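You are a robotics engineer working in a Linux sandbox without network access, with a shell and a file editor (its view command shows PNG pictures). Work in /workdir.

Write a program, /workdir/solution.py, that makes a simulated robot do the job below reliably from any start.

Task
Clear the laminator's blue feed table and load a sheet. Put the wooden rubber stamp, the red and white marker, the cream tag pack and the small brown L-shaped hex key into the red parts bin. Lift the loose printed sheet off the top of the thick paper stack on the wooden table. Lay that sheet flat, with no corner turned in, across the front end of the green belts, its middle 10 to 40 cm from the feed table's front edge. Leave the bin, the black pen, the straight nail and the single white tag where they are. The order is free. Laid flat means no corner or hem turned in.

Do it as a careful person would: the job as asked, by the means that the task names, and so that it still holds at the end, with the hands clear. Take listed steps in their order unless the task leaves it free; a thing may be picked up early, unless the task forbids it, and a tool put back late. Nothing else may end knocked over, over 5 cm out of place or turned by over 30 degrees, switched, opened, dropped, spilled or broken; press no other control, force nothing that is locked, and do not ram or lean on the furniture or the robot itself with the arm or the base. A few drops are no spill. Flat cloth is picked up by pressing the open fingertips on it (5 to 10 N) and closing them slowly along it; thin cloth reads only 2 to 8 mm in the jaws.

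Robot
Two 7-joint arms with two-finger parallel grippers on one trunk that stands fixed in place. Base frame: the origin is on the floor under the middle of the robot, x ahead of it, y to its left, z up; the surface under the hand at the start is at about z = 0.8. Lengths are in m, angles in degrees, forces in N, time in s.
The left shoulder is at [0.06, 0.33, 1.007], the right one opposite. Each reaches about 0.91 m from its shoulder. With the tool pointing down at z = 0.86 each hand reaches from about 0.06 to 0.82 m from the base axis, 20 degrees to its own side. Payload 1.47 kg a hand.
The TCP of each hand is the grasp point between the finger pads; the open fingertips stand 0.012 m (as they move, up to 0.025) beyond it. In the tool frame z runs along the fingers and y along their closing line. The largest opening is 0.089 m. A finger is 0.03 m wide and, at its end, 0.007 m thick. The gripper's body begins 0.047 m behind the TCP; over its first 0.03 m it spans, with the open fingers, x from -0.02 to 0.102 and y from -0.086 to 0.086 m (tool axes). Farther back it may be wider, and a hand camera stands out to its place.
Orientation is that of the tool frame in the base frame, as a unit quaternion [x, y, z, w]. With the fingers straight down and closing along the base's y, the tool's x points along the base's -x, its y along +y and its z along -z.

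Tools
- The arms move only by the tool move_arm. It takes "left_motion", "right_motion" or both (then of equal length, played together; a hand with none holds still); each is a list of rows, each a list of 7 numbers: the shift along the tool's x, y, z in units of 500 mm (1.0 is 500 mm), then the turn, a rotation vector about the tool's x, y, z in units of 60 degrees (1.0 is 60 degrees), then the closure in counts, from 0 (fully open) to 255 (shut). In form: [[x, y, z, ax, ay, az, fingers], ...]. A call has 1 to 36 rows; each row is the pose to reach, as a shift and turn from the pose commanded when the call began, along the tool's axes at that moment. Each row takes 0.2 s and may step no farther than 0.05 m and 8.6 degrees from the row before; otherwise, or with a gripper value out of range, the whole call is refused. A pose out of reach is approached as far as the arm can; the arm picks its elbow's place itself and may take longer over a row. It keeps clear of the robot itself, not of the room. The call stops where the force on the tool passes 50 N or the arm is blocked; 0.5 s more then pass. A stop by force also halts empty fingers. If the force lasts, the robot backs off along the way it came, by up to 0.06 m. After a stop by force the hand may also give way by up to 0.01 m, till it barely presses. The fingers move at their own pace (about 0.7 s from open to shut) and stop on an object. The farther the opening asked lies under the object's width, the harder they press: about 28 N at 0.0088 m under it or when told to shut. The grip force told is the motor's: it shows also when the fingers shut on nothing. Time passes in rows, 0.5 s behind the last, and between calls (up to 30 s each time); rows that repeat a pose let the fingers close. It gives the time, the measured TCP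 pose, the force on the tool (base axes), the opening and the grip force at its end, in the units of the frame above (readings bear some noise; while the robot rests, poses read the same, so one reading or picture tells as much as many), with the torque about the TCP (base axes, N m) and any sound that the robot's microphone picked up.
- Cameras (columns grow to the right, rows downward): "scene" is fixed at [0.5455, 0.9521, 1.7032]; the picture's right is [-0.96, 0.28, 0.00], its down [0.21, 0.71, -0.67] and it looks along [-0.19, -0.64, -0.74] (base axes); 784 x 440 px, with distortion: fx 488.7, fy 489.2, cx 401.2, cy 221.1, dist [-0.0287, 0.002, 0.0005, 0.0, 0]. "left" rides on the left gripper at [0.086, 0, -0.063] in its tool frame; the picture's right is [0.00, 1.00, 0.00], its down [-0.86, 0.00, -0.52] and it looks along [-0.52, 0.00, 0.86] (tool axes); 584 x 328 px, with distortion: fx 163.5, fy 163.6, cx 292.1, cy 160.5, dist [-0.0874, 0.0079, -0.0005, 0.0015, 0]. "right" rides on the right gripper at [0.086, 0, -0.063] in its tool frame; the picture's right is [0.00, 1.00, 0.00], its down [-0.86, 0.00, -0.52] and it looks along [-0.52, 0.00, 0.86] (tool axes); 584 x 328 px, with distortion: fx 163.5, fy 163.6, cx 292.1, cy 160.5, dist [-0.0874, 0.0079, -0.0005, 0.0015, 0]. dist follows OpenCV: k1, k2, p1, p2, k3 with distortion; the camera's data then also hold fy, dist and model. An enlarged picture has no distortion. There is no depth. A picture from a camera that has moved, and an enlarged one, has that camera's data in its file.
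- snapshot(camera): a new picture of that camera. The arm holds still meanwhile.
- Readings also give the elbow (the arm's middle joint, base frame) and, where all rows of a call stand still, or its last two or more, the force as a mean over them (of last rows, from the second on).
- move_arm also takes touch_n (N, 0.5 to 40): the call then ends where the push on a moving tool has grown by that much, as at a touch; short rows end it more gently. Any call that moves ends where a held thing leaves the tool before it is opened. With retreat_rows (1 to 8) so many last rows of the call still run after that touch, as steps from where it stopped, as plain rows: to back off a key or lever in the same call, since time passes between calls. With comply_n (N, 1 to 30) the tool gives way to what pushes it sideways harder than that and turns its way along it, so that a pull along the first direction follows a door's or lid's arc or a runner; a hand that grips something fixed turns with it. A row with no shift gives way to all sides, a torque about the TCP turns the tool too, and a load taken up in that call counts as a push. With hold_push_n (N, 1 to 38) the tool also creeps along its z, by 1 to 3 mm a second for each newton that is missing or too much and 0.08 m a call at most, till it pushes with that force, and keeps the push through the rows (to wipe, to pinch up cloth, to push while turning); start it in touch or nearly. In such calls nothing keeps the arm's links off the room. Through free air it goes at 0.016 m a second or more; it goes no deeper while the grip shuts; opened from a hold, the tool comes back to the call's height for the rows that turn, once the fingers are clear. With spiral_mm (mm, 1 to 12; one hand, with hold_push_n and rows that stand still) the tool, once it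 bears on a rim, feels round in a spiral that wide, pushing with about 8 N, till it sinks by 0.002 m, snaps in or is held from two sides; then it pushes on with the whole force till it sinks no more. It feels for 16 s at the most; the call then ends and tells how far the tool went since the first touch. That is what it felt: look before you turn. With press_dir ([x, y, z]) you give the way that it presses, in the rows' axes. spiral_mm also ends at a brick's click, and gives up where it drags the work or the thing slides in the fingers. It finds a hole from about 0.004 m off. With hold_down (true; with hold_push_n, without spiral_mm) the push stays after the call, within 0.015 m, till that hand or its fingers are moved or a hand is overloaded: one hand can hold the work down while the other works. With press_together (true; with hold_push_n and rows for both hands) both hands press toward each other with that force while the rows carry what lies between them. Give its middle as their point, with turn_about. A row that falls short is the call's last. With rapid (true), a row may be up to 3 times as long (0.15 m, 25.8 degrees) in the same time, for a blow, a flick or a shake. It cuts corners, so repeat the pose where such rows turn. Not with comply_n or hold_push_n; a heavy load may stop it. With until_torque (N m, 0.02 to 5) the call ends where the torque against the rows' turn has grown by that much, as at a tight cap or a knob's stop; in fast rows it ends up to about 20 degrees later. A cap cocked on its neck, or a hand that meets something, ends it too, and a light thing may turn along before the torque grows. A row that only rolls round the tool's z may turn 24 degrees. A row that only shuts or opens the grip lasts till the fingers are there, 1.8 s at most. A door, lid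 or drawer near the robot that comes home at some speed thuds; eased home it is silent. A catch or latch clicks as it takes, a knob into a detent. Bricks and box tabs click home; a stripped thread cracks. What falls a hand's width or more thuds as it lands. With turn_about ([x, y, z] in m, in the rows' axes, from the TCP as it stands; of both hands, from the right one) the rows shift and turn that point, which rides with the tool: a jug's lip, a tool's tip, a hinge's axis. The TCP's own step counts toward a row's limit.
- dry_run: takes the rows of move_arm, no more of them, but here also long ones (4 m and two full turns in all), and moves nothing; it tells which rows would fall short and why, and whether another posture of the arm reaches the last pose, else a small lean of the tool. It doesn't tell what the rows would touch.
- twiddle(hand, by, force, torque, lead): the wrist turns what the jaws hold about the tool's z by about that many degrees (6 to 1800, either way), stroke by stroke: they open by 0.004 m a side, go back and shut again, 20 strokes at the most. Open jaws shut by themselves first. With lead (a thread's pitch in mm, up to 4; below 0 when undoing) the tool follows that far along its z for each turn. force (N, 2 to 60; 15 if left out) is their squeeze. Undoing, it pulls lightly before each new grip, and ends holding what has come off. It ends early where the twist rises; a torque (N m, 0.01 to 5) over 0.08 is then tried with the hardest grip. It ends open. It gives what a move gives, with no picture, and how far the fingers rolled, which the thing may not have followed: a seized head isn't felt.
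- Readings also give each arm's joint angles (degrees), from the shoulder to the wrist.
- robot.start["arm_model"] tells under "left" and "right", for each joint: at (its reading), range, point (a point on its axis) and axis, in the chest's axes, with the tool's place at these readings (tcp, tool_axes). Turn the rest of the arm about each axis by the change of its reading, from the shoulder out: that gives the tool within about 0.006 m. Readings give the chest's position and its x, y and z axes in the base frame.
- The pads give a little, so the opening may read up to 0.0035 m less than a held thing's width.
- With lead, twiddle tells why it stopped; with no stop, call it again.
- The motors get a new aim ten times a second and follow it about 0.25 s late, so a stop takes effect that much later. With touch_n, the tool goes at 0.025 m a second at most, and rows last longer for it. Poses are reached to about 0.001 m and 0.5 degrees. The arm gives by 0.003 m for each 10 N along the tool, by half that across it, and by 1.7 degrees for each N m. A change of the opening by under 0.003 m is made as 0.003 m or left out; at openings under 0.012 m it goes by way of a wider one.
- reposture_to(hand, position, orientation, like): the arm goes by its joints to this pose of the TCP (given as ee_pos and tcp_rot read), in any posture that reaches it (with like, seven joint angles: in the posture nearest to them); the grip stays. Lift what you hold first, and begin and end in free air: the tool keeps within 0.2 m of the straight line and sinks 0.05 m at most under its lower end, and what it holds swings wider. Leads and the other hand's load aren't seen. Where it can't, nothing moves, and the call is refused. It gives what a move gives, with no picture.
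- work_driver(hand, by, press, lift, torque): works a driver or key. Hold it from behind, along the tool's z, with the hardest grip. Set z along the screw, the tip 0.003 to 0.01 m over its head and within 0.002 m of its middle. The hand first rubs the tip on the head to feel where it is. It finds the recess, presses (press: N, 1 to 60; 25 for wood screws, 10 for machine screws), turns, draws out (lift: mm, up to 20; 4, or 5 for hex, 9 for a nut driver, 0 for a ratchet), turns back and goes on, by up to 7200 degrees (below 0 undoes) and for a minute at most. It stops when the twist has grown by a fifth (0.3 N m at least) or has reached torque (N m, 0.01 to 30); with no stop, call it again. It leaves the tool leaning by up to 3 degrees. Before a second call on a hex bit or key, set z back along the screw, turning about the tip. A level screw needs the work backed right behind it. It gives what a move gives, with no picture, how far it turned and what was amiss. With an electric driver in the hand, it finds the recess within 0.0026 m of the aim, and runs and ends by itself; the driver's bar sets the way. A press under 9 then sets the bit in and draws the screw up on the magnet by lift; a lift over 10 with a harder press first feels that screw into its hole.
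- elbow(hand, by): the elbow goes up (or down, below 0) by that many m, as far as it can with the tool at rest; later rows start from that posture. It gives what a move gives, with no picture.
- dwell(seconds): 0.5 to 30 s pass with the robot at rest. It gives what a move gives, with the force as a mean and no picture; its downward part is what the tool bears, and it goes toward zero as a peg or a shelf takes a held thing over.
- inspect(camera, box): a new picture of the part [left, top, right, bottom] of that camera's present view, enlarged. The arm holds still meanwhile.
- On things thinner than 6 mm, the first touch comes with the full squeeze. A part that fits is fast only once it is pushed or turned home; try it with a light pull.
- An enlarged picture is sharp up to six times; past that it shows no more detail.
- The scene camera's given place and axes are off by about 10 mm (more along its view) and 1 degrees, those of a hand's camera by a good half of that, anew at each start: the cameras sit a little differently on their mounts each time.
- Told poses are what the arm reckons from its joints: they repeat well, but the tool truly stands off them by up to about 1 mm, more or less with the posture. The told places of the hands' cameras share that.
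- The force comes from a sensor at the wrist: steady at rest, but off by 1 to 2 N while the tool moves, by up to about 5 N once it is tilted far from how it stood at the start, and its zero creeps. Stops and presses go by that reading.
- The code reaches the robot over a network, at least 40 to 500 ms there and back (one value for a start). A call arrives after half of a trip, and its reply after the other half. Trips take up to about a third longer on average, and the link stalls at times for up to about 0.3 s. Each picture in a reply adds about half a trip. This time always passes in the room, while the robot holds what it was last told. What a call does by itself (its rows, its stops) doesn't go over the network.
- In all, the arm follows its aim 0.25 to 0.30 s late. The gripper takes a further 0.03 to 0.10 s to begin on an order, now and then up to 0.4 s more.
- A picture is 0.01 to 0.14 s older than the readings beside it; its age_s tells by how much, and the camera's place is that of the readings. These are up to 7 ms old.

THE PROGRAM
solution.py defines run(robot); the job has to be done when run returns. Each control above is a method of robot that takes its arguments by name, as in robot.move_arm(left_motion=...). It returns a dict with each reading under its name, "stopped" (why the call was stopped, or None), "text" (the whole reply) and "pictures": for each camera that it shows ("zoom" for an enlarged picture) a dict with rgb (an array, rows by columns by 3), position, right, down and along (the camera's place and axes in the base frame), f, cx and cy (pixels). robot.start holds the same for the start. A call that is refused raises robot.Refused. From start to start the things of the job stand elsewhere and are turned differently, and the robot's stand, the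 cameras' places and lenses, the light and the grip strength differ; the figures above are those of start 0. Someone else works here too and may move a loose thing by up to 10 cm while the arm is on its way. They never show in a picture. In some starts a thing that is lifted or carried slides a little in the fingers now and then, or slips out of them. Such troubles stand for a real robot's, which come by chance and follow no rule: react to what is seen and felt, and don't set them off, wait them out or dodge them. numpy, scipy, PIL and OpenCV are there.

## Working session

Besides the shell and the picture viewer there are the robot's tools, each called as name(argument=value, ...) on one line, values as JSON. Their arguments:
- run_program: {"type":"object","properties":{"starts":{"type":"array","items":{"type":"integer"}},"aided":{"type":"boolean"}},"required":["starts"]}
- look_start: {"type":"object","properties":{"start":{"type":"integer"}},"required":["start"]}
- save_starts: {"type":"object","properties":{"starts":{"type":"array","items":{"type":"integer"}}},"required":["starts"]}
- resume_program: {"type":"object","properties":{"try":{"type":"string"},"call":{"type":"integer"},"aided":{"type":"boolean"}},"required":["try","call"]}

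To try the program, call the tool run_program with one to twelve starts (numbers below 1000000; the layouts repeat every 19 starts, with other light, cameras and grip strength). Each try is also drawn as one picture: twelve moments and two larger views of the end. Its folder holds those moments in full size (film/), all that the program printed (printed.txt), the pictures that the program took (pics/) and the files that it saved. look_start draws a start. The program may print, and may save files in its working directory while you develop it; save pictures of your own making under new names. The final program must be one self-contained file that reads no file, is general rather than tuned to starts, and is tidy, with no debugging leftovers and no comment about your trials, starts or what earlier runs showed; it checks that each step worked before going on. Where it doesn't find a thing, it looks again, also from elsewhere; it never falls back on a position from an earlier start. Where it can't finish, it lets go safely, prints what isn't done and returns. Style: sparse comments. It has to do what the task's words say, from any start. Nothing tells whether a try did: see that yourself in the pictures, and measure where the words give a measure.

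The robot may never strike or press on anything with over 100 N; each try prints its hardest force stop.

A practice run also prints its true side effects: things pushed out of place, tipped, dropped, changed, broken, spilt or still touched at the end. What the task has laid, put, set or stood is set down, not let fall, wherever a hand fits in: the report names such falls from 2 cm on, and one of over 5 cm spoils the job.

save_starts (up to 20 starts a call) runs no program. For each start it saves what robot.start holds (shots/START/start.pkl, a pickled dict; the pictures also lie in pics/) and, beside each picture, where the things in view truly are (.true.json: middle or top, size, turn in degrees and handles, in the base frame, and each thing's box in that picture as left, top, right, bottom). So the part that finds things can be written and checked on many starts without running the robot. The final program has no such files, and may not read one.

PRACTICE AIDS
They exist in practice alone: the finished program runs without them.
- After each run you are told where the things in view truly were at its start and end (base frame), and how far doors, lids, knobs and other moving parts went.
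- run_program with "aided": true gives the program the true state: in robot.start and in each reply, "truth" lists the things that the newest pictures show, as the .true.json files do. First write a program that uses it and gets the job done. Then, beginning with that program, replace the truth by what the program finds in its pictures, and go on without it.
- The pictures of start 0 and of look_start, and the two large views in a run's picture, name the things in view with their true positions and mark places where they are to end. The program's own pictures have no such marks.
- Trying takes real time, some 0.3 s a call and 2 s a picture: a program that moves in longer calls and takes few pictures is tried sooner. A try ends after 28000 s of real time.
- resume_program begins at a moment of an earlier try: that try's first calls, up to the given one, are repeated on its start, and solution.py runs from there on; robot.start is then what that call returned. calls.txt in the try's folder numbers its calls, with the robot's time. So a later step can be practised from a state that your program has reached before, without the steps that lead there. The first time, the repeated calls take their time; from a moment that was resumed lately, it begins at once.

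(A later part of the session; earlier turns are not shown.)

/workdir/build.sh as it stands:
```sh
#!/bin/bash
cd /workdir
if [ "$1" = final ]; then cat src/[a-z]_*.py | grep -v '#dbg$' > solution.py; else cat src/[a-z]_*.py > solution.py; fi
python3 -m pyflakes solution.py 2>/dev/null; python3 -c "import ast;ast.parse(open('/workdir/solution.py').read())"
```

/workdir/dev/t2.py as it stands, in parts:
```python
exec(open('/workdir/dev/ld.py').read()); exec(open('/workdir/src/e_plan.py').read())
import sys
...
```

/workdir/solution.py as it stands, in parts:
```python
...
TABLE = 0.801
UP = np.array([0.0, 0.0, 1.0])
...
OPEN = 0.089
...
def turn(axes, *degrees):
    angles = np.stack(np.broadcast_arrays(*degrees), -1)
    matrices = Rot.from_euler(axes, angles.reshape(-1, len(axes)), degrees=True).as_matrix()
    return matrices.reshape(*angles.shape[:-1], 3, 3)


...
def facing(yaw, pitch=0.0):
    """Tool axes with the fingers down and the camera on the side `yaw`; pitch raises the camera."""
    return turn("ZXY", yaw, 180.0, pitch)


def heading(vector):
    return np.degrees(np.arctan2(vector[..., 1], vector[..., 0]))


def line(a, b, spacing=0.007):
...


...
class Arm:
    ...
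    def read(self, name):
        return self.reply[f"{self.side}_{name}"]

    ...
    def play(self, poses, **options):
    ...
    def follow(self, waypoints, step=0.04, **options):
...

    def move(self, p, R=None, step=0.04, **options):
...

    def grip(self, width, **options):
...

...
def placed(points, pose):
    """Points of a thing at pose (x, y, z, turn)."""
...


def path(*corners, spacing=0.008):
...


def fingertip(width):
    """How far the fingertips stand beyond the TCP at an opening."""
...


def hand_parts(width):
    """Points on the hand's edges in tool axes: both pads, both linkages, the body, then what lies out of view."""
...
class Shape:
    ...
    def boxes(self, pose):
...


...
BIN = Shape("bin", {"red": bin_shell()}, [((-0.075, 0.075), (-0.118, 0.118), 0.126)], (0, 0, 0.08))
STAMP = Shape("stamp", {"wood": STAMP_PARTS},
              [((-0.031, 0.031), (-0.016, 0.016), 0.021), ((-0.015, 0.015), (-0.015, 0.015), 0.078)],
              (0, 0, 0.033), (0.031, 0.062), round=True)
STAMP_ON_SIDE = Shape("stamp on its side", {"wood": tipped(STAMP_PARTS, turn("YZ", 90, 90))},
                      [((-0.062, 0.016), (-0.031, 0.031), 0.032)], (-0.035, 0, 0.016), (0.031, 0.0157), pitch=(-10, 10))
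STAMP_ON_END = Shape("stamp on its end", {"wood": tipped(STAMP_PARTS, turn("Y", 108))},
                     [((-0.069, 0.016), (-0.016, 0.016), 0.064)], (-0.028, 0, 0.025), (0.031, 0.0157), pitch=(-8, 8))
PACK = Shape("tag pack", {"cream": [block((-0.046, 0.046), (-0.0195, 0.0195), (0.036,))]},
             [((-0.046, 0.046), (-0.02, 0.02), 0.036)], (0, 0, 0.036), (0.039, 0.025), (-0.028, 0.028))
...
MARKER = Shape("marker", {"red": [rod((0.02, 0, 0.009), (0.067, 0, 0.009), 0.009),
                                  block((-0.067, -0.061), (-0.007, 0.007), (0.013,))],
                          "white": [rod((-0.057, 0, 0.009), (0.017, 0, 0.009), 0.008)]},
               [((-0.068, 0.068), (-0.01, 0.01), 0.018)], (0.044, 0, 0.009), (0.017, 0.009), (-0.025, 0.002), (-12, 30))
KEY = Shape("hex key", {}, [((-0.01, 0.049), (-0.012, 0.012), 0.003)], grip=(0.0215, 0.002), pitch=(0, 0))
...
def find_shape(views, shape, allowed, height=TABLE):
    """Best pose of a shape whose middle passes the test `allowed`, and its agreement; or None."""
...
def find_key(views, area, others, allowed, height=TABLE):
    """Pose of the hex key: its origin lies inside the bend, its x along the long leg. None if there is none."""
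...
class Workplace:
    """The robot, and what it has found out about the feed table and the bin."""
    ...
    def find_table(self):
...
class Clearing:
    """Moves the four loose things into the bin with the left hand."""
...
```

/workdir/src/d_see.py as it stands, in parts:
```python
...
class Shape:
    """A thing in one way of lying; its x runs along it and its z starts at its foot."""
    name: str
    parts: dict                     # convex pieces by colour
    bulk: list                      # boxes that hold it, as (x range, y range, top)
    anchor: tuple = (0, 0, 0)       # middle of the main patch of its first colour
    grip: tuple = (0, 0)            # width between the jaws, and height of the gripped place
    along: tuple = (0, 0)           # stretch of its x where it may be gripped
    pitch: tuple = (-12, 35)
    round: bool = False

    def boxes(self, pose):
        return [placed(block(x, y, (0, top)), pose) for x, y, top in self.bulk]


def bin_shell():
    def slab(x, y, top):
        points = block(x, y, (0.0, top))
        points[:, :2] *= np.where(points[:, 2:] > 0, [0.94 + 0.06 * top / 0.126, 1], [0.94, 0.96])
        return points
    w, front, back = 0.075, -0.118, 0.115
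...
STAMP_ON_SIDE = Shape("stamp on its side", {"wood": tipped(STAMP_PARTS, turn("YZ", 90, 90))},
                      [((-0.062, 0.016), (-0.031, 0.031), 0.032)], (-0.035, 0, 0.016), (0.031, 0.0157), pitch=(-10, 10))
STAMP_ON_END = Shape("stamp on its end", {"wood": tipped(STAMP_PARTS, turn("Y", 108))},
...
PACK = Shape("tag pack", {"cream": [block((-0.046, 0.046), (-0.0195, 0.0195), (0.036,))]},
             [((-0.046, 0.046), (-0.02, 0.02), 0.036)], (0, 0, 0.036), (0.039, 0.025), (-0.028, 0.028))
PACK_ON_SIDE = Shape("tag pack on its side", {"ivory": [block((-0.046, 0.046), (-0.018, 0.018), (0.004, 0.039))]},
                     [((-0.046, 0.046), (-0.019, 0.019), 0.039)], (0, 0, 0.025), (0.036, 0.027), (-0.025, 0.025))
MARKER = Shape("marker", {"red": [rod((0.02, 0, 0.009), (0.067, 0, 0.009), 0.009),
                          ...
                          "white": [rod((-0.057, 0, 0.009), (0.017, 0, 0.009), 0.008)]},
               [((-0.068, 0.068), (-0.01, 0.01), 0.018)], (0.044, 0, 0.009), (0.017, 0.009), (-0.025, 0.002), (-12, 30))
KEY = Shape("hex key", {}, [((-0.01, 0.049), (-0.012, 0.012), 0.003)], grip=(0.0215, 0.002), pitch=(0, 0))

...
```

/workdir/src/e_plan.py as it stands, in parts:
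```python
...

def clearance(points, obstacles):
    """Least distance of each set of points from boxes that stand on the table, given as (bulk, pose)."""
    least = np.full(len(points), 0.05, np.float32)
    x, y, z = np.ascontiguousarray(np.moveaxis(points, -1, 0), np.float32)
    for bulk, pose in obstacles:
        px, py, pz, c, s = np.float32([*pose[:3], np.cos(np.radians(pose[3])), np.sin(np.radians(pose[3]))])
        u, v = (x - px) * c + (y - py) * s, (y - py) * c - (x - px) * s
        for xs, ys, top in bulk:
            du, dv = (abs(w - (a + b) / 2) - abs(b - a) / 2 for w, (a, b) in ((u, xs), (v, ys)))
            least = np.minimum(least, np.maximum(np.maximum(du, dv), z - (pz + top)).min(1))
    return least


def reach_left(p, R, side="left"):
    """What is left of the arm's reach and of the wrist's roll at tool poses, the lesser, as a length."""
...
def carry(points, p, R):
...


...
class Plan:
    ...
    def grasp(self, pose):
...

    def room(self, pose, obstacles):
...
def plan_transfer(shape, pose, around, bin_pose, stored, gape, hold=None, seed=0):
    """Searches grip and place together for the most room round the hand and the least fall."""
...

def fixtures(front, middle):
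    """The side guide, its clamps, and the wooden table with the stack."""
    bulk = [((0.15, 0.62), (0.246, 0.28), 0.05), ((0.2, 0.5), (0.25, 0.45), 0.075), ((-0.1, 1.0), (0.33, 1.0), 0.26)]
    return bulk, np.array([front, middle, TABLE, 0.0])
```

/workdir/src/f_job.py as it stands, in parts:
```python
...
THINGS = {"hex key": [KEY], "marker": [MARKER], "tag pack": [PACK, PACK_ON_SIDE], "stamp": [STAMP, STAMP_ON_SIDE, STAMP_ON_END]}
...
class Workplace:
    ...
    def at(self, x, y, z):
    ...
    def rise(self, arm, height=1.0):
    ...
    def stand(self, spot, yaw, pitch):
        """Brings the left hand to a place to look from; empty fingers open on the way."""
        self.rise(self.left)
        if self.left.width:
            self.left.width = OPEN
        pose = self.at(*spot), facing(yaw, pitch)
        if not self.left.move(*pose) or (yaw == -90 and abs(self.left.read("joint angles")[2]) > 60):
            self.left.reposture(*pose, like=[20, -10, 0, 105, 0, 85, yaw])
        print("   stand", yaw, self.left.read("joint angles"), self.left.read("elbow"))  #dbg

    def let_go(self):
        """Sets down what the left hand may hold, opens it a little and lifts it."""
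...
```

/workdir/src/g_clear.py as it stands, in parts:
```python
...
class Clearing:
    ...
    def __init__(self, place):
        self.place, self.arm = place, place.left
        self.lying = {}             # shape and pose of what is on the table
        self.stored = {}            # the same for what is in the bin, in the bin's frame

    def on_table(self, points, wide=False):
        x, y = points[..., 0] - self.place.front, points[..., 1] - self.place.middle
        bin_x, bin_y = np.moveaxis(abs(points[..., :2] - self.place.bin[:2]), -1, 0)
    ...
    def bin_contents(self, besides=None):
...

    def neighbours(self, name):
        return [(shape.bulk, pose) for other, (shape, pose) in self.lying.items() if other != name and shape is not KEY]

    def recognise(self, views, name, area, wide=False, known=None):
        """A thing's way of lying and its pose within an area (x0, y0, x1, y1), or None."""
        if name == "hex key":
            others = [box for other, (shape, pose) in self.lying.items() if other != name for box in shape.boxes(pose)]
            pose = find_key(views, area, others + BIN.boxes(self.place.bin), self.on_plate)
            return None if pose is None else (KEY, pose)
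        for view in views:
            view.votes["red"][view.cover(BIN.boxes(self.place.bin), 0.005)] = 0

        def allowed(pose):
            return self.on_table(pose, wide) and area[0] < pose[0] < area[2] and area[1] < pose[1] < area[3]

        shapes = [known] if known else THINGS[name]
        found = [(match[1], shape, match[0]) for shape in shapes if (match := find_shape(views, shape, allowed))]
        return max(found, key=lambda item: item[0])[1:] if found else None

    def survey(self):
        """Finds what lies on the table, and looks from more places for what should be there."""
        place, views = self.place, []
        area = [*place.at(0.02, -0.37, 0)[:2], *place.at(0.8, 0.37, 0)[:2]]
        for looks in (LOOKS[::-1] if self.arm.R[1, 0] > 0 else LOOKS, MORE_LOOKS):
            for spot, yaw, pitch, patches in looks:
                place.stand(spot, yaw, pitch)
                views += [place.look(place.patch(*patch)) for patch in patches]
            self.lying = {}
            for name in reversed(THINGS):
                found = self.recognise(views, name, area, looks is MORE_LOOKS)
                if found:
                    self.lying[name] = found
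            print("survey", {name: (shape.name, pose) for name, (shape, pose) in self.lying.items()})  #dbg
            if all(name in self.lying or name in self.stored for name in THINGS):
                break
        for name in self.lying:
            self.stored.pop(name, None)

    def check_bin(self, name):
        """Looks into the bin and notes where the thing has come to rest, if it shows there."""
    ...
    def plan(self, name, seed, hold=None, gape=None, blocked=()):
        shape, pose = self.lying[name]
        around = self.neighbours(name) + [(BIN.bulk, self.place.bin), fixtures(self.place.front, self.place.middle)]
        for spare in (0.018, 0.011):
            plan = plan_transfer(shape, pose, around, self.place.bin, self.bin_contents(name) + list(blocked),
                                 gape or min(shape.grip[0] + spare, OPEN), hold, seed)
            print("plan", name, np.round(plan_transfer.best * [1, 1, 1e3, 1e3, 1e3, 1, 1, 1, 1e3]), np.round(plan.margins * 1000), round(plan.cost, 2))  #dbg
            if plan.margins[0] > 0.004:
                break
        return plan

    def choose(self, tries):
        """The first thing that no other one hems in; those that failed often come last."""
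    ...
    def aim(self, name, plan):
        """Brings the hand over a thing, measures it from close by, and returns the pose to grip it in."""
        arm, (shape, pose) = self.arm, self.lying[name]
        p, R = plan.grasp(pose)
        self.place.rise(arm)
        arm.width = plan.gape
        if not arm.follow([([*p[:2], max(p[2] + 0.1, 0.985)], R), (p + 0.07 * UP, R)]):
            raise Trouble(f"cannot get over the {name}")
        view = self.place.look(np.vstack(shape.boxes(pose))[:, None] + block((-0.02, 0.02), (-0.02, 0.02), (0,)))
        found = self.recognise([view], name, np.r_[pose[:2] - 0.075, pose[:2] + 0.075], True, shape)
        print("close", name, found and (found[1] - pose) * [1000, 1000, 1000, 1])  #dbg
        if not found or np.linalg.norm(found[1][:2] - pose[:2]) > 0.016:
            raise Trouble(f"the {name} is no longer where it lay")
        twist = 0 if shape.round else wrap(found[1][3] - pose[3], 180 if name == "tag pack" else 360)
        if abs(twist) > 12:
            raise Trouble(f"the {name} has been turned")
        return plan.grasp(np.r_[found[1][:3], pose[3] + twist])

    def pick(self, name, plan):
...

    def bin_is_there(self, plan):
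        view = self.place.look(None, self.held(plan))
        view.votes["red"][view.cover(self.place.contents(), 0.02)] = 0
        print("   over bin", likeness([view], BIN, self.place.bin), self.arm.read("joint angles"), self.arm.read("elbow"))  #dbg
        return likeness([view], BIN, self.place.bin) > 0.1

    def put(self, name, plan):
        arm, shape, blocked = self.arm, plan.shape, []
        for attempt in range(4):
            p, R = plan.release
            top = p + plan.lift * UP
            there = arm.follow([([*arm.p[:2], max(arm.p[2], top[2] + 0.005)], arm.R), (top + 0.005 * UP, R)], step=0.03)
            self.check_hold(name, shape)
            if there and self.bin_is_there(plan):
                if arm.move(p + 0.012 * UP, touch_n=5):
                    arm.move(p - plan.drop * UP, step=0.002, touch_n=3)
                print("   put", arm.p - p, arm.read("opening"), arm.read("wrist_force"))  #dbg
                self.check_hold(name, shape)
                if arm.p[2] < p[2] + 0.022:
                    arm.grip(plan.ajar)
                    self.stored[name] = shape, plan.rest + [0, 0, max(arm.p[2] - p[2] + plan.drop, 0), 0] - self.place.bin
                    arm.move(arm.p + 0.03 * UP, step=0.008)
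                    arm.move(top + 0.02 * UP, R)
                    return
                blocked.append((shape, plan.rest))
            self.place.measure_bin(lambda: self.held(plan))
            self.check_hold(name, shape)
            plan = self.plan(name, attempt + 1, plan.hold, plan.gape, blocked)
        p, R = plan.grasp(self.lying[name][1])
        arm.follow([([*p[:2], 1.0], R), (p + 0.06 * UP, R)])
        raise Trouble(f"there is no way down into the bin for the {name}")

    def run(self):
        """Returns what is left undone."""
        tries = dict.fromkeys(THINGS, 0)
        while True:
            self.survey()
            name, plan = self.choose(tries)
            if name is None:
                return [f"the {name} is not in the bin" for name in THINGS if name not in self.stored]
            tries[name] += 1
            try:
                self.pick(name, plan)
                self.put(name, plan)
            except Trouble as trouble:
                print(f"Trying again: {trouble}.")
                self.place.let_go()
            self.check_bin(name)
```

View /workdir/m.png

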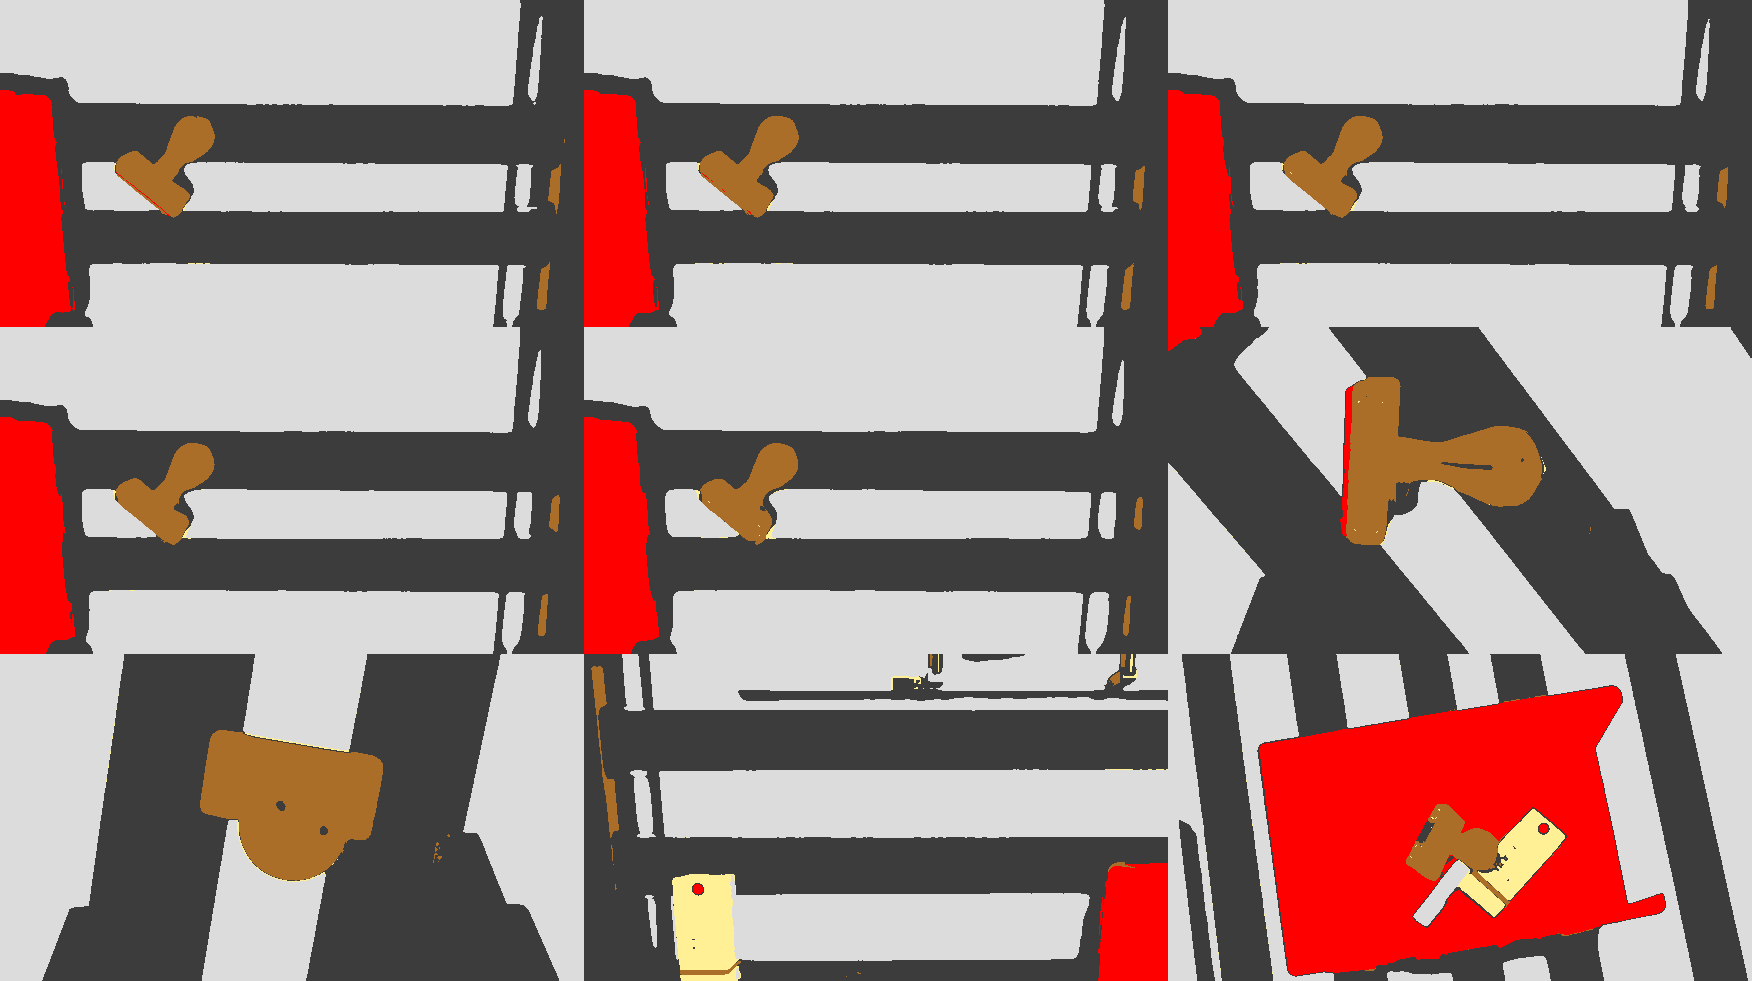

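```bash
cd /workdir && python3 - <<'E'
def sub(f,a,b):
    s=open(f).read(); assert s.count(a)==1,(f,a,s.count(a)); open(f,'w').write(s.replace(a,b))
g='src/g_clear.py'
sub(g,'''        self.stored = {}            # the same for what is in the bin, in the bin's frame
''','''        self.stored = {}            # the same for what is in the bin, in the bin's frame
        self.set_down = set()       # what the hand itself has let go in the bin
        self.failed = []            # shape and pose of each pick that failed
''')
sub(g,'''    def neighbours(self, name):
        return [(shape.bulk, pose) for other, (shape, pose) in self.lying.items() if other != name and shape is not KEY]
''','''    def neighbours(self, name):
        return [(shape.bulk, pose) for other, (shape, pose) in self.lying.items() if other != name and shape is not KEY]

    def obstacles(self, name):
        return self.neighbours(name) + [(BIN.bulk, self.place.bin), fixtures(self.place.front, self.place.middle)]

    def doubt(self, shape, pose):
        """Grows with every second pick that failed for this way of lying at this place."""
        return sum(other is shape and np.linalg.norm(at[:2] - pose[:2]) < 0.012 for other, at in self.failed) // 2
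''')
sub(g,'''            pose = find_key(views, area, others + BIN.boxes(self.place.bin), self.on_plate)
''','''            least = 0.75 if name in self.set_down else 0.3
            pose = find_key(views, area, others + BIN.boxes(self.place.bin), self.on_plate, TABLE, least)
''')
sub(g,'''        found = [(match[1], shape, match[0]) for shape in shapes if (match := find_shape(views, shape, allowed))]
        return max(found, key=lambda item: item[0])[1:] if found else None
''','''        found = [(shape, *match) for shape in shapes if (match := find_shape(views, shape, allowed))]
        return min(found, key=lambda item: (self.doubt(*item[:2]), -item[2]))[:2] if found else None
''')
sub(g,'''        for name in self.lying:
            self.stored.pop(name, None)
''','''        for name in set(self.lying) - self.set_down:
            self.stored.pop(name, None)
''')
sub(g,'''        around = self.neighbours(name) + [(BIN.bulk, self.place.bin), fixtures(self.place.front, self.place.middle)]
        for spare in (0.018, 0.011):
            plan = plan_transfer(shape, pose, around, self.place.bin, self.bin_contents(name) + list(blocked),
''','''        for spare in (0.018, 0.011):
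            plan = plan_transfer(shape, pose, self.obstacles(name), self.place.bin, self.bin_contents(name) + list(blocked),
''')
sub(g,'''        twist = 0 if shape.round''','''        self.set_down.discard(name)
        self.stored.pop(name, None)
        twist = 0 if shape.round''')
sub(g,'''                    arm.move(arm.p + 0.03 * UP, step=0.008)
''','''                    self.set_down.add(name)
                    arm.move(arm.p + 0.03 * UP, step=0.008)
''')
sub(g,'''    def bin_is_there(self, plan):''','''    def draw_out(self, name):
        """Presses the shut fingertips on a hemmed-in thing and draws it into the open, if that gives it more room."""
        arm, (shape, pose) = self.arm, self.lying[name]
        stroke = plan_stroke(shape, pose, self.obstacles(name), self.on_plate)
        if stroke is None:
            return False
        start, end, R = stroke
        self.place.rise(arm)
        arm.width = 0.0
        if arm.follow([([*start[:2], 0.985], R), (start + 0.05 * UP, R)]) and arm.move(start + 0.006 * UP, touch_n=5):
            arm.move(start - 0.005 * UP, step=0.001, touch_n=3)
        print("   pressed", arm.p - start, end - start, arm.read("wrist_force"))  #dbg
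        if abs(arm.p[2] - start[2]) < 0.0045:
            arm.play([(arm.p, R)] * 4, hold_push_n=5)
            arm.move([*end[:2], arm.p[2]], R, step=0.005, hold_push_n=5)
        print("   drawn", arm.p - end, arm.read("wrist_force"))  #dbg
        self.place.rise(arm)
        arm.width = OPEN
        return True

    def bin_is_there(self, plan):''')
s=open(g).read(); a=s.index('    def run(self):')
s=s[:a]+'''    def run(self):
        """Returns what is left undone."""
        tries, strokes = dict.fromkeys(THINGS, 0), dict.fromkeys(THINGS, 0)
        while True:
            self.survey()
            name, plan = self.choose(tries)
            if name is None:
                return [f"the {name} is not in the bin" for name in THINGS if name not in self.stored]
            hemmed_in = plan.margins[0] < 0.002 * tries[name] - 0.004
            if hemmed_in and strokes[name] < 2 + tries[name] // 2 and name not in self.set_down and self.draw_out(name):
                strokes[name] += 1
                continue
            tries[name] += 1
            try:
                self.pick(name, plan)
                self.put(name, plan)
            except Trouble as trouble:
                print(f"Trying again: {trouble}.")
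                self.failed.append(self.lying[name])
                self.place.let_go()
            self.check_bin(name)
'''
open(g,'w').write(s)
sub('src/e_plan.py','''def fixtures(front, middle):''','''def plan_stroke(shape, pose, around, allowed):
    """Start, end and tool axes of the stroke that draws a thing farthest from what is round it; or None."""
    if shape in (STAMP, STAMP_ON_END):
        return None
    alongs = {KEY: (0.005, 0.02, 0.035), STAMP_ON_SIDE: (0.0,)}.get(shape, (-0.02, 0.0, 0.02))
    along, spin, way = (a.ravel() for a in np.meshgrid(alongs, np.r_[30:151:15, -150:-29:15], np.arange(0, 360, 15)))
    (x0, x1), (y0, y1), top = shape.bulk[0]
    start, R = placed(np.c_[along, 0 * along, top + fingertip(0) + 0 * along], pose), facing(pose[3] + spin)
    shift = 0.06 * turn("Z", way)[..., 0]
    hand = carry(np.vstack(hand_parts(0)), start, R)
    foot = placed(path((x0, y0, 0), (x1, y0, 0), (x1, y1, 0), (x0, y1, 0), (x0, y0, 0)), pose)
    rooms = [clearance(foot + k * shift[:, None], around) for k in (0, 0.5, 1)]
    margin = np.min([clearance(hand + k * shift[:, None], around) for k in (0, 0.5, 1)]
                    + [reach_left(start + 0.06 * UP + k * shift, R) for k in (0, 1)], 0)
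    good = (margin > -0.002) & (rooms[1] >= rooms[0]) & (rooms[2] > rooms[0] + 0.01) & allowed(start + shift)
    best = np.argmax(np.where(good, 3 * margin.clip(max=0.012) + rooms[1] + rooms[2] - 0.0001 * abs(abs(spin) - 90), -1))
    return (start[best], start[best] + shift[best], R[best]) if good[best] else None


def fixtures(front, middle):''')
sub('src/f_job.py','[2]) > 60)','[2]) > 35)')
E
./build.sh && python3 - <<'E'
exec(open('/workdir/solution.py').read())
np.set_printoptions(precision=3,suppress=True)
import time
around=[(BIN.bulk,np.array([.73,.16,TABLE,0])),fixtures(.19,.165)]
for shape,pose in ((KEY,[0.4563,0.3851,TABLE,-127.5]),(KEY,[0.4563,0.39,TABLE,0]),(MARKER,[.45,.39,TABLE,0]),(PACK,[.45,.385,TABLE,0]),(MARKER,[.635,.16,TABLE,90]),(KEY,[.635,.16,TABLE,90])):
    t=time.time(); r=plan_stroke(shape,np.array(pose),around,lambda p:p[...,0]>.29); print(shape.name,r and (r[0],r[1]-r[0],heading(r[2][:,0])),time.time()-t)
    p=plan_transfer(shape,np.array(pose),around,np.array([.73,.16,TABLE,0]),[],shape.grip[0]+.011); print(p.margins)
E
```

```text
hex key (array([0.435, 0.357, 0.828]), array([ 0.  , -0.06,  0.  ]), np.float64(-67.5)) 0.03573131561279297
[-0.013  0.008  0.025  0.015]
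hex key (array([0.461, 0.39 , 0.828]), array([ 0.  , -0.06,  0.  ]), np.float64(-89.99999999999999)) 0.022191524505615234
[-0.021  0.008  0.027  0.018]
marker (array([0.43 , 0.39 , 0.843]), array([ 0.  , -0.06,  0.  ]), np.float64(-89.99999999999999)) 0.024588584899902344
[-0.014  0.008  0.016  0.029]
tag pack (array([0.43 , 0.385, 0.861]), array([ 0.  , -0.06,  0.  ]), np.float64(-89.99999999999999)) 0.024096250534057617
[-0.013  0.006  0.013  0.025]
marker None 0.02276134490966797
[-0.046  0.008  0.03   0.021]
hex key None 0.0209958553314209
[-0.047  0.008  0.029  0.018]
```

```bash
cd /workdir && python3 - <<'E'
def sub(f,a,b):
    s=open(f).read(); assert s.count(a)==1,(f,a,s.count(a)); open(f,'w').write(s.replace(a,b))
f='src/e_plan.py'
s=open(f).read(); a=s.index('def plan_stroke'); b=s.index('def fixtures')
s=s[:a]+'''def plan_stroke(shape, pose, around, allowed):
    """Start, end and tool axes of a stroke of the shut fingertips that draws a thing into the open; or None."""
    foot, shifts = placed(shape.foot(), pose), 0.07 * turn("Z", np.arange(0, 360, 15))[..., 0]
    now, soon, then = (clearance(foot + k * shifts[:, None], around, 0.1) for k in (0, 0.3, 1))
    gain = np.where((soon >= now) & allowed(pose[:3] + 1.3 * shifts), then - now, 0)
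    if not shape.pressed or gain.max() < 0.015:
        return None
    leans = np.array([(0, 0), (15, 0), (-15, 0), (0, 20), (0, -20), (0, 30), (0, -30), (0, 39), (0, -39)])
    along, spin, lean, way = (a.ravel() for a in np.meshgrid(shape.pressed, np.arange(-180, 180, 15), range(len(leans)),
                                                             np.argsort(-gain)[:3]))
    R, parts = facing(pose[3] + spin) @ turn("YX", *leans[lean].T), hand_parts(0)
    hand, pads = carry(np.vstack(parts), np.zeros((len(R), 3)), R), 2 * len(parts[0])
    lowest = hand[..., 2:] < hand[..., 2:].min(1, keepdims=True) + 0.001
    start = placed(np.c_[along, 0 * along, shape.bulk[0][2] + 0 * along], pose) - (hand * lowest).sum(1) / lowest.sum(1)
    hand += start[:, None]
    margin = np.min([clearance(hand + k * shifts[way, None], around) for k in (0, 0.5, 1)] + [hand[:, pads:, 2].min(1) - pose[2]]
                    + [reach_left(start + 0.06 * UP + k * shifts[way], R) for k in (0, 1)], 0)
    best = np.argmax(3 * margin.clip(max=0.01) + gain[way] / 3 - 0.0003 * abs(leans[lean]).sum(1) - 0.0001 * abs(abs(spin) - 90))
    return (start[best], start[best] + shifts[way[best]], R[best]) if margin[best] > -0.004 and gain[way[best]] else None


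'''+s[b:]
open(f,'w').write(s)
sub(f,'def clearance(points, obstacles):','def clearance(points, obstacles, most=0.05):')
sub(f,'np.full(len(points), 0.05, np.float32)','np.full(len(points), most, np.float32)')
sub(f,'''    (x0, x1), (y0, y1), top = shape.bulk[0]
    foot = path(*[(x, y, 0) for x, y in ((x0, y0), (x1, y0), (x1, y1), (x0, y1), (x0, y0))], spacing=0.012)
    foot = np.vstack([foot, line((x0, 0, 0), (x1, 0, 0), 0.012)])
''','''    foot = shape.foot()
''')
d='src/d_see.py'
sub(d,'''    round: bool = False
''','''    pressed: tuple = ()             # places along its x where it can be pressed on without tipping
    round: bool = False
''')
sub(d,'''for x, y, top in self.bulk]

''','''for x, y, top in self.bulk]

    def foot(self):
        (x0, x1), (y0, y1), _ = self.bulk[0]
        edge = path(*[(x, y, 0) for x, y in ((x0, y0), (x1, y0), (x1, y1), (x0, y1), (x0, y0))], spacing=0.012)
        return np.vstack([edge, line((x0, 0, 0), (x1, 0, 0), 0.012)])

''')
sub(d,'(0.031, 0.0157), pitch=(-10, 10))','(0.031, 0.0157), pitch=(-10, 10), pressed=(0.0,))')
sub(d,'(0.039, 0.025), (-0.028, 0.028))','(0.039, 0.025), (-0.028, 0.028), pressed=(-0.015, 0.0, 0.015))')
sub(d,'(0.036, 0.027), (-0.025, 0.025))','(0.036, 0.027), (-0.025, 0.025), pressed=(-0.015, 0.0, 0.015))')
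sub(d,'(-0.025, 0.002), (-12, 30))','(-0.025, 0.002), (-12, 30), (-0.02, 0.0))')
sub(d,'pitch=(0, 0))','pitch=(0, 0), pressed=(0.0,))')
g='src/g_clear.py'
sub(g,'''            arm.play([(arm.p, R)] * 4, hold_push_n=5)
            arm.move([*end[:2], arm.p[2]], R, step=0.005, hold_push_n=5)
''','''            push = {"hold_push_n": 6, "press_dir": (-R[2]).tolist()}
            arm.play([(arm.p, R)] * 4, **push)
            arm.move([*end[:2], arm.p[2]], R, step=0.005, **push)
''')
E
./build.sh && python3 - <<'E'
exec(open('/workdir/solution.py').read())
np.set_printoptions(precision=3,suppress=True)
import time
around=[(BIN.bulk,np.array([.73,.16,TABLE,0])),fixtures(.19,.165)]
for shape,pose in ((KEY,[0.4563,0.3851,TABLE,-127.5]),(KEY,[0.4563,0.398,TABLE,0]),(MARKER,[.45,.40,TABLE,0]),(PACK,[.45,.39,TABLE,0]),(MARKER,[.635,.16,TABLE,90]),(MARKER,[.648,.16,TABLE,90]),(MARKER,[.61,.16,TABLE,90]),(KEY,[.635,.16,TABLE,90]),(KEY,[.646,.16,TABLE,90]),(PACK,[.638,.16,TABLE,90]),(STAMP_ON_SIDE,[.625,.16,TABLE,90]),(STAMP,[.635,.16,TABLE,90]),(STAMP_ON_END,[.635,.16,TABLE,90]),(MARKER,[.73,.03,TABLE,0]),(MARKER,[.73,.29,TABLE,0])):
    t=time.time(); r=plan_stroke(shape,np.array(pose),around,lambda p:p[...,0]>.29); print(shape.name,pose,r and (r[0],r[1]-r[0],heading(r[2][:,0]).round(),r[2][:,2]),round(time.time()-t,2))
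    p=plan_transfer(shape,np.array(pose),around,np.array([.73,.16,TABLE,0]),[],shape.grip[0]+.011); print('      ',p.margins)
E
```

```text
hex key [0.4563, 0.3851, 0.801, -127.5] (array([0.453, 0.376, 0.827]), array([ 0.  , -0.07,  0.  ]), np.float64(-22.0), array([ 0.241,  0.581, -0.777])) 0.02
       [-0.013  0.008  0.025  0.015]
hex key [0.4563, 0.398, 0.801, 0] (array([0.456, 0.398, 0.828]), array([ 0.  , -0.07,  0.  ]), np.float64(-90.0), array([-0., -0., -1.])) 0.02
       [-0.024  0.008  0.028  0.024]
marker [0.45, 0.4, 0.801, 0] (array([0.43 , 0.391, 0.847]), array([ 0.  , -0.07,  0.  ]), np.float64(-90.0), array([-0.   , -0.259, -0.966])) 0.05
       [-0.019  0.009  0.019  0.024]
tag pack [0.45, 0.39, 0.801, 0] (array([0.435, 0.381, 0.865]), array([ 0.  , -0.07,  0.  ]), np.float64(-90.0), array([-0.   , -0.259, -0.966])) 0.06
       [-0.017  0.008  0.021  0.03 ]
marker [0.635, 0.16, 0.801, 90] (array([0.625, 0.14 , 0.842]), array([-0.07,  0.  ,  0.  ]), np.float64(-90.0), array([ 0.629,  0.   , -0.777])) 0.03
       [-0.046  0.008  0.03   0.021]
marker [0.648, 0.16, 0.801, 90] (array([0.638, 0.14 , 0.842]), array([-0.07,  0.  ,  0.  ]), np.float64(-90.0), array([ 0.629,  0.   , -0.777])) 0.03
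       [-0.055  0.007  0.024  0.017]
marker [0.61, 0.16, 0.801, 90] (array([0.609, 0.141, 0.844]), array([-0.07,  0.  ,  0.  ]), np.float64(-135.0), array([ 0.242, -0.242, -0.94 ])) 0.03
       [-0.021  0.008  0.025  0.015]
hex key [0.635, 0.16, 0.801, 90] (array([0.625, 0.16 , 0.827]), array([-0.07,  0.  ,  0.  ]), np.float64(-90.0), array([ 0.629,  0.   , -0.777])) 0.02
       [-0.047  0.008  0.029  0.018]
hex key [0.646, 0.16, 0.801, 90] (array([0.636, 0.16 , 0.827]), array([-0.07,  0.  ,  0.  ]), np.float64(-90.0), array([ 0.629,  0.   , -0.777])) 0.01
       [-0.054  0.008  0.029  0.018]
tag pack [0.638, 0.16, 0.801, 90] (array([0.628, 0.145, 0.86 ]), array([-0.07,  0.  ,  0.  ]), np.float64(-90.0), array([ 0.629,  0.   , -0.777])) 0.05
       [-0.048  0.007  0.021  0.033]
stamp on its side [0.625, 0.16, 0.801, 90] (array([0.618, 0.167, 0.856]), array([-0.07,  0.  ,  0.  ]), np.float64(-135.0), array([ 0.445, -0.445, -0.777])) 0.02
       [-0.041  0.006  0.018  0.026]
stamp [0.635, 0.16, 0.801, 90] None 0.0
       [0.003 0.018 0.033 0.017]
stamp on its end [0.635, 0.16, 0.801, 90] None 0.0
       [-0.049  0.005  0.016  0.012]
marker [0.73, 0.03, 0.801, 0] None 0.03
       [-0.033  0.007  0.016  0.035]
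marker [0.73, 0.29, 0.801, 0] None 0.03
       [-0.033  0.007  0.016  0.025]
```

```bash
cd /workdir && python3 - <<'E'
def sub(f,a,b):
    s=open(f).read(); assert s.count(a)==1,(f,a,s.count(a)); open(f,'w').write(s.replace(a,b))
sub('src/d_see.py','pitch=(0, 0), pressed=(0.0,))','pitch=(0, 0), pressed=(0.0, 0.015, 0.03))')
sub('src/e_plan.py','''    best = np.argmax(3 * margin.clip(max=0.01) + gain[way] / 3 - 0.0003 * abs(leans[lean]).sum(1) - 0.0001 * abs(abs(spin) - 90))
''','''    askew = abs(abs(spin) - 90)
    margin[(askew > 45) & (along != 0)] = -1
    best = np.argmax(3 * margin.clip(max=0.008) + gain[way] / 3 - 0.0003 * abs(leans[lean]).sum(1) - 0.0001 * askew)
''')
E
cat > dev/e10.py <<'E'
def run(robot):
    import sys; sys.stdout = open("log.txt", "w", 1); np.set_printoptions(precision=4, suppress=True, linewidth=200)
    place = Workplace(robot); place.find_table(); c=Clearing(place); c.survey(); arm=place.left
    name='marker' if place.middle>0.14 else 'hex key'
    # clear the stamp first, then bring the thing against the bin's wall
    plan=c.plan('stamp',0); c.pick('stamp',plan); c.put('stamp',plan); c.survey()
    for k in range(3):
        try:
            plan=c.plan(name,0); c.pick(name,plan); break
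        except Trouble as t: print(t); place.let_go(); c.survey()
    pose=np.r_[place.bin[0]-0.165,place.bin[1]-0.02,TABLE,90.]
    if reach_left(*plan.grasp(pose))<0.01: pose[3]=-90
    p,R=plan.grasp(pose); arm.move([*p[:2],0.97],R); arm.move(p+0.03*UP); arm.move(p,touch_n=3); arm.grip(plan.ajar); place.rise(arm)
    arm.width=0; R=turn('Y',-39)@facing(-90)
    s=np.r_[pose[0]-0.055,pose[1]+(0.015*np.sign(-pose[3]) if name=='hex key' else 0),TABLE+0.027]
    arm.move([*s[:2],0.98],R); arm.move(s+0.03*UP); arm.move(s-0.01*UP,touch_n=2)
    if name=='marker': arm.move(arm.p+0.003*UP)
    arm.move([place.bin[0]-0.075-0.043,*arm.p[1:]],touch_n=8); arm.move(arm.p+[-0.03,0,0.03]); place.rise(arm); arm.width=OPEN
    print("==== set"); print(c.run())
E
cat src/[a-y]_*.py dev/e10.py > solution.py
```

```text
(no output)
```

run_program(starts=[109,98], aided=true)

```text
start 109: the program ran to its end; ended at 1005 s after 399 calls; force stops 2, the hardest at 50 N; side effects: none; picture: runs/018_start109/film.png
truly, at the start (base frame, m): rubber stamp middle [0.492, 0.156, 0.84], turned 6.0 degrees; parts bin middle [0.73, 0.16, 0.864], turned 0.0 degrees; hex key middle [0.444, 0.373, 0.803], turned -96.0 degrees; outsize tag pack middle [0.394, 0.22, 0.819], turned 22.0 degrees; marker pen middle [0.548, 0.03, 0.809], turned 1.0 degrees; printed sheet middle [0.395, 0.761, 1.048], its own corners [[0.2, 0.955, 1.048], [0.291, 0.507, 1.048], [0.59, 0.568, 1.048], [0.499, 1.016, 1.048]], 100% lying open; feed belts top [0.44, 0.165, 0.802], turned -90.0 degrees; printed sheet bundle middle [0.394, 0.791, 1.032], turned -79.0 degrees; printed sheet bundle middle [0.395, 0.791, 1.009], turned -78.0 degrees; printed sheet bundle middle [0.396, 0.791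, 0.987], turned -79.0 degrees; printed sheet bundle middle [0.395, 0.791, 0.964], turned -79.0 degrees; guide clamp screw middle [0.5, 0.538, 0.859], turned to 0.0 degrees (shut 0.0, open 180.0); printed sheet bundle middle [0.395, 0.791, 0.941], turned -79.0 degrees; front belt roller middle [0.254, 0.166, 0.774], turned to 0.0 degrees (shut 0.0, open 360.0); blank tag middle [0.487, 0.461, 0.8], its own corners [[0.434, 0.471, 0.8], [0.443, 0.43, 0.8], [0.539, 0.451, 0.8], [0.53, 0.492, 0.8]], 100% lying open; side guide middle [0.576, 0.447, 0.823], slid to 0.0 (shut 0.0, open 0.03)
truly, at the end (base frame, m): rubber stamp middle [0.74, 0.105, 0.844], turned 4.0 degrees; parts bin middle [0.742, 0.158, 0.864], turned 1.0 degrees; hex key middle [0.446, 0.373, 0.803], turned -96.0 degrees; outsize tag pack middle [0.737, 0.187, 0.823], turned -42.0 degrees; marker pen middle [0.768, 0.114, 0.833], turned -53.0 degrees; printed sheet middle [0.395, 0.761, 1.048], its own corners [[0.2, 0.955, 1.048], [0.291, 0.507, 1.048], [0.59, 0.568, 1.048], [0.499, 1.016, 1.048]], 100% lying open; feed belts top [0.44, 0.165, 0.802], turned -90.0 degrees; side guide middle [0.576, 0.447, 0.823], slid to 0.0 (shut 0.0, open 0.03); pen cap middle [0.551, 0.443, 0.805], turned -89.0 degrees; blank tag middle [0.487, 0.461, 0.8], its own corners [[0.434, 0.471, 0.8], [0.443, 0.43, 0.8], [0.539, 0.451, 0.8], [0.53, 0.492, 0.8]], 100% lying open; guide clamp screw middle [0.5, 0.538, 0.859], turned to 0.0 degrees (shut 0.0, open 180.0); pen middle [0.599, 0.443, 0.804], turned -89.0 degrees; front belt roller middle [0.254, 0.166, 0.774], turned to 0.0 degrees (shut 0.0, open 360.0)
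truly, parts that move: guide clamp screw turns from 0 (shut) to 180 (open) degrees: 0 at the start, 0 to 0 on the way, 0 at the end; front belt roller turns from 0 (shut) to 360 (open) degrees: 0 at the start, 0 to 0 on the way, 0 at the end; side guide slides from 0 (shut) to 30 (open) mm: 0 at the start, 0 to 0 on the way, 0 at the end; knee stop slides from 0 (shut) to 8 (open) mm: 0 at the start, 0 to 0 on the way, 0 at the end; conveyor belts slides from 0 (shut) to 500000 (open) mm: 0 at the start, 0 to 2.3 on the way, 2.3 at the end

start 98: the program crashed; ended at 58 s after 30 calls; force stops 0; side effects: none; picture: runs/018_start98/film.png
truly, at the start (base frame, m): rubber stamp middle [0.53, 0.07, 0.84], turned -90.0 degrees; parts bin middle [0.73, 0.11, 0.864], turned 0.0 degrees; hex key middle [0.432, 0.107, 0.803], turned -90.0 degrees; outsize tag pack middle [0.32, 0.17, 0.819], turned -90.0 degrees; marker pen middle [0.44, -0.02, 0.809], turned 0.0 degrees; printed sheet middle [0.395, 0.711, 1.048], its own corners [[0.2, 0.905, 1.048], [0.291, 0.457, 1.048], [0.59, 0.518, 1.048], [0.499, 0.966, 1.048]], 100% lying open; feed belts top [0.44, 0.115, 0.802], turned -90.0 degrees; front belt roller middle [0.254, 0.116, 0.774], turned to 0.0 degrees (shut 0.0, open 360.0); guide clamp screw middle [0.5, 0.488, 0.859], turned to 0.0 degrees (shut 0.0, open 180.0)
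truly, at the end (base frame, m): rubber stamp middle [0.643, -0.051, 0.816], turned 163.0 degrees; parts bin middle [0.73, 0.11, 0.864], turned 0.0 degrees; hex key middle [0.432, 0.107, 0.803], turned -90.0 degrees; outsize tag pack middle [0.32, 0.17, 0.819], turned -90.0 degrees; marker pen middle [0.44, -0.02, 0.809], turned 0.0 degrees; printed sheet middle [0.395, 0.711, 1.048], its own corners [[0.2, 0.905, 1.048], [0.291, 0.457, 1.048], [0.59, 0.518, 1.048], [0.499, 0.966, 1.048]], 100% lying open; feed belts top [0.44, 0.115, 0.802], turned -90.0 degrees; side guide middle [0.576, 0.397, 0.823], slid to 0.0 (shut 0.0, open 0.03); pen middle [0.599, 0.393, 0.804], turned -89.0 degrees; pen cap middle [0.551, 0.393, 0.805], turned -89.0 degrees; conveyor belts middle [1.005, 0.113, 0.794], slid to 0.0 (shut 0.0, open 500.0); blank tag middle [0.487, 0.411, 0.8], its own corners [[0.434, 0.421, 0.8], [0.443, 0.38, 0.8], [0.539, 0.401, 0.8], [0.53, 0.442, 0.8]], 100% lying open
truly, parts that move: front belt roller turns from 0 (shut) to 360 (open) degrees: 0 at the start, 0 to 0 on the way, 0 at the end; guide clamp screw turns from 0 (shut) to 180 (open) degrees: 0 at the start, 0 to 0 on the way, 0 at the end; side guide slides from 0 (shut) to 30 (open) mm: 0 at the start, 0 to 0 on the way, 0 at the end; knee stop slides from 0 (shut) to 8 (open) mm: 0 at the start, 0 to 0 on the way, 0 at the end; conveyor belts slides from 0 (shut) to 500000 (open) mm: 0 at the start, 0 to 0 on the way, 0 at the end
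Traceback (most recent call last):
  File "solution.py", line 1243, in run
    plan=c.plan('stamp',0); c.pick('stamp',plan); c.put('stamp',plan); c.survey()
                                                  ~~~~~^^^^^^^^^^^^^^
  File "solution.py", line 1061, in put
    self.check_hold(name, shape)
    ~~~~~~~~~~~~~~~^^^^^^^^^^^^^
  File "solution.py", line 977, in check_hold
    raise Trouble(f"the {name} {complaint}")
<run_path>.Trouble: the stamp slipped out
```

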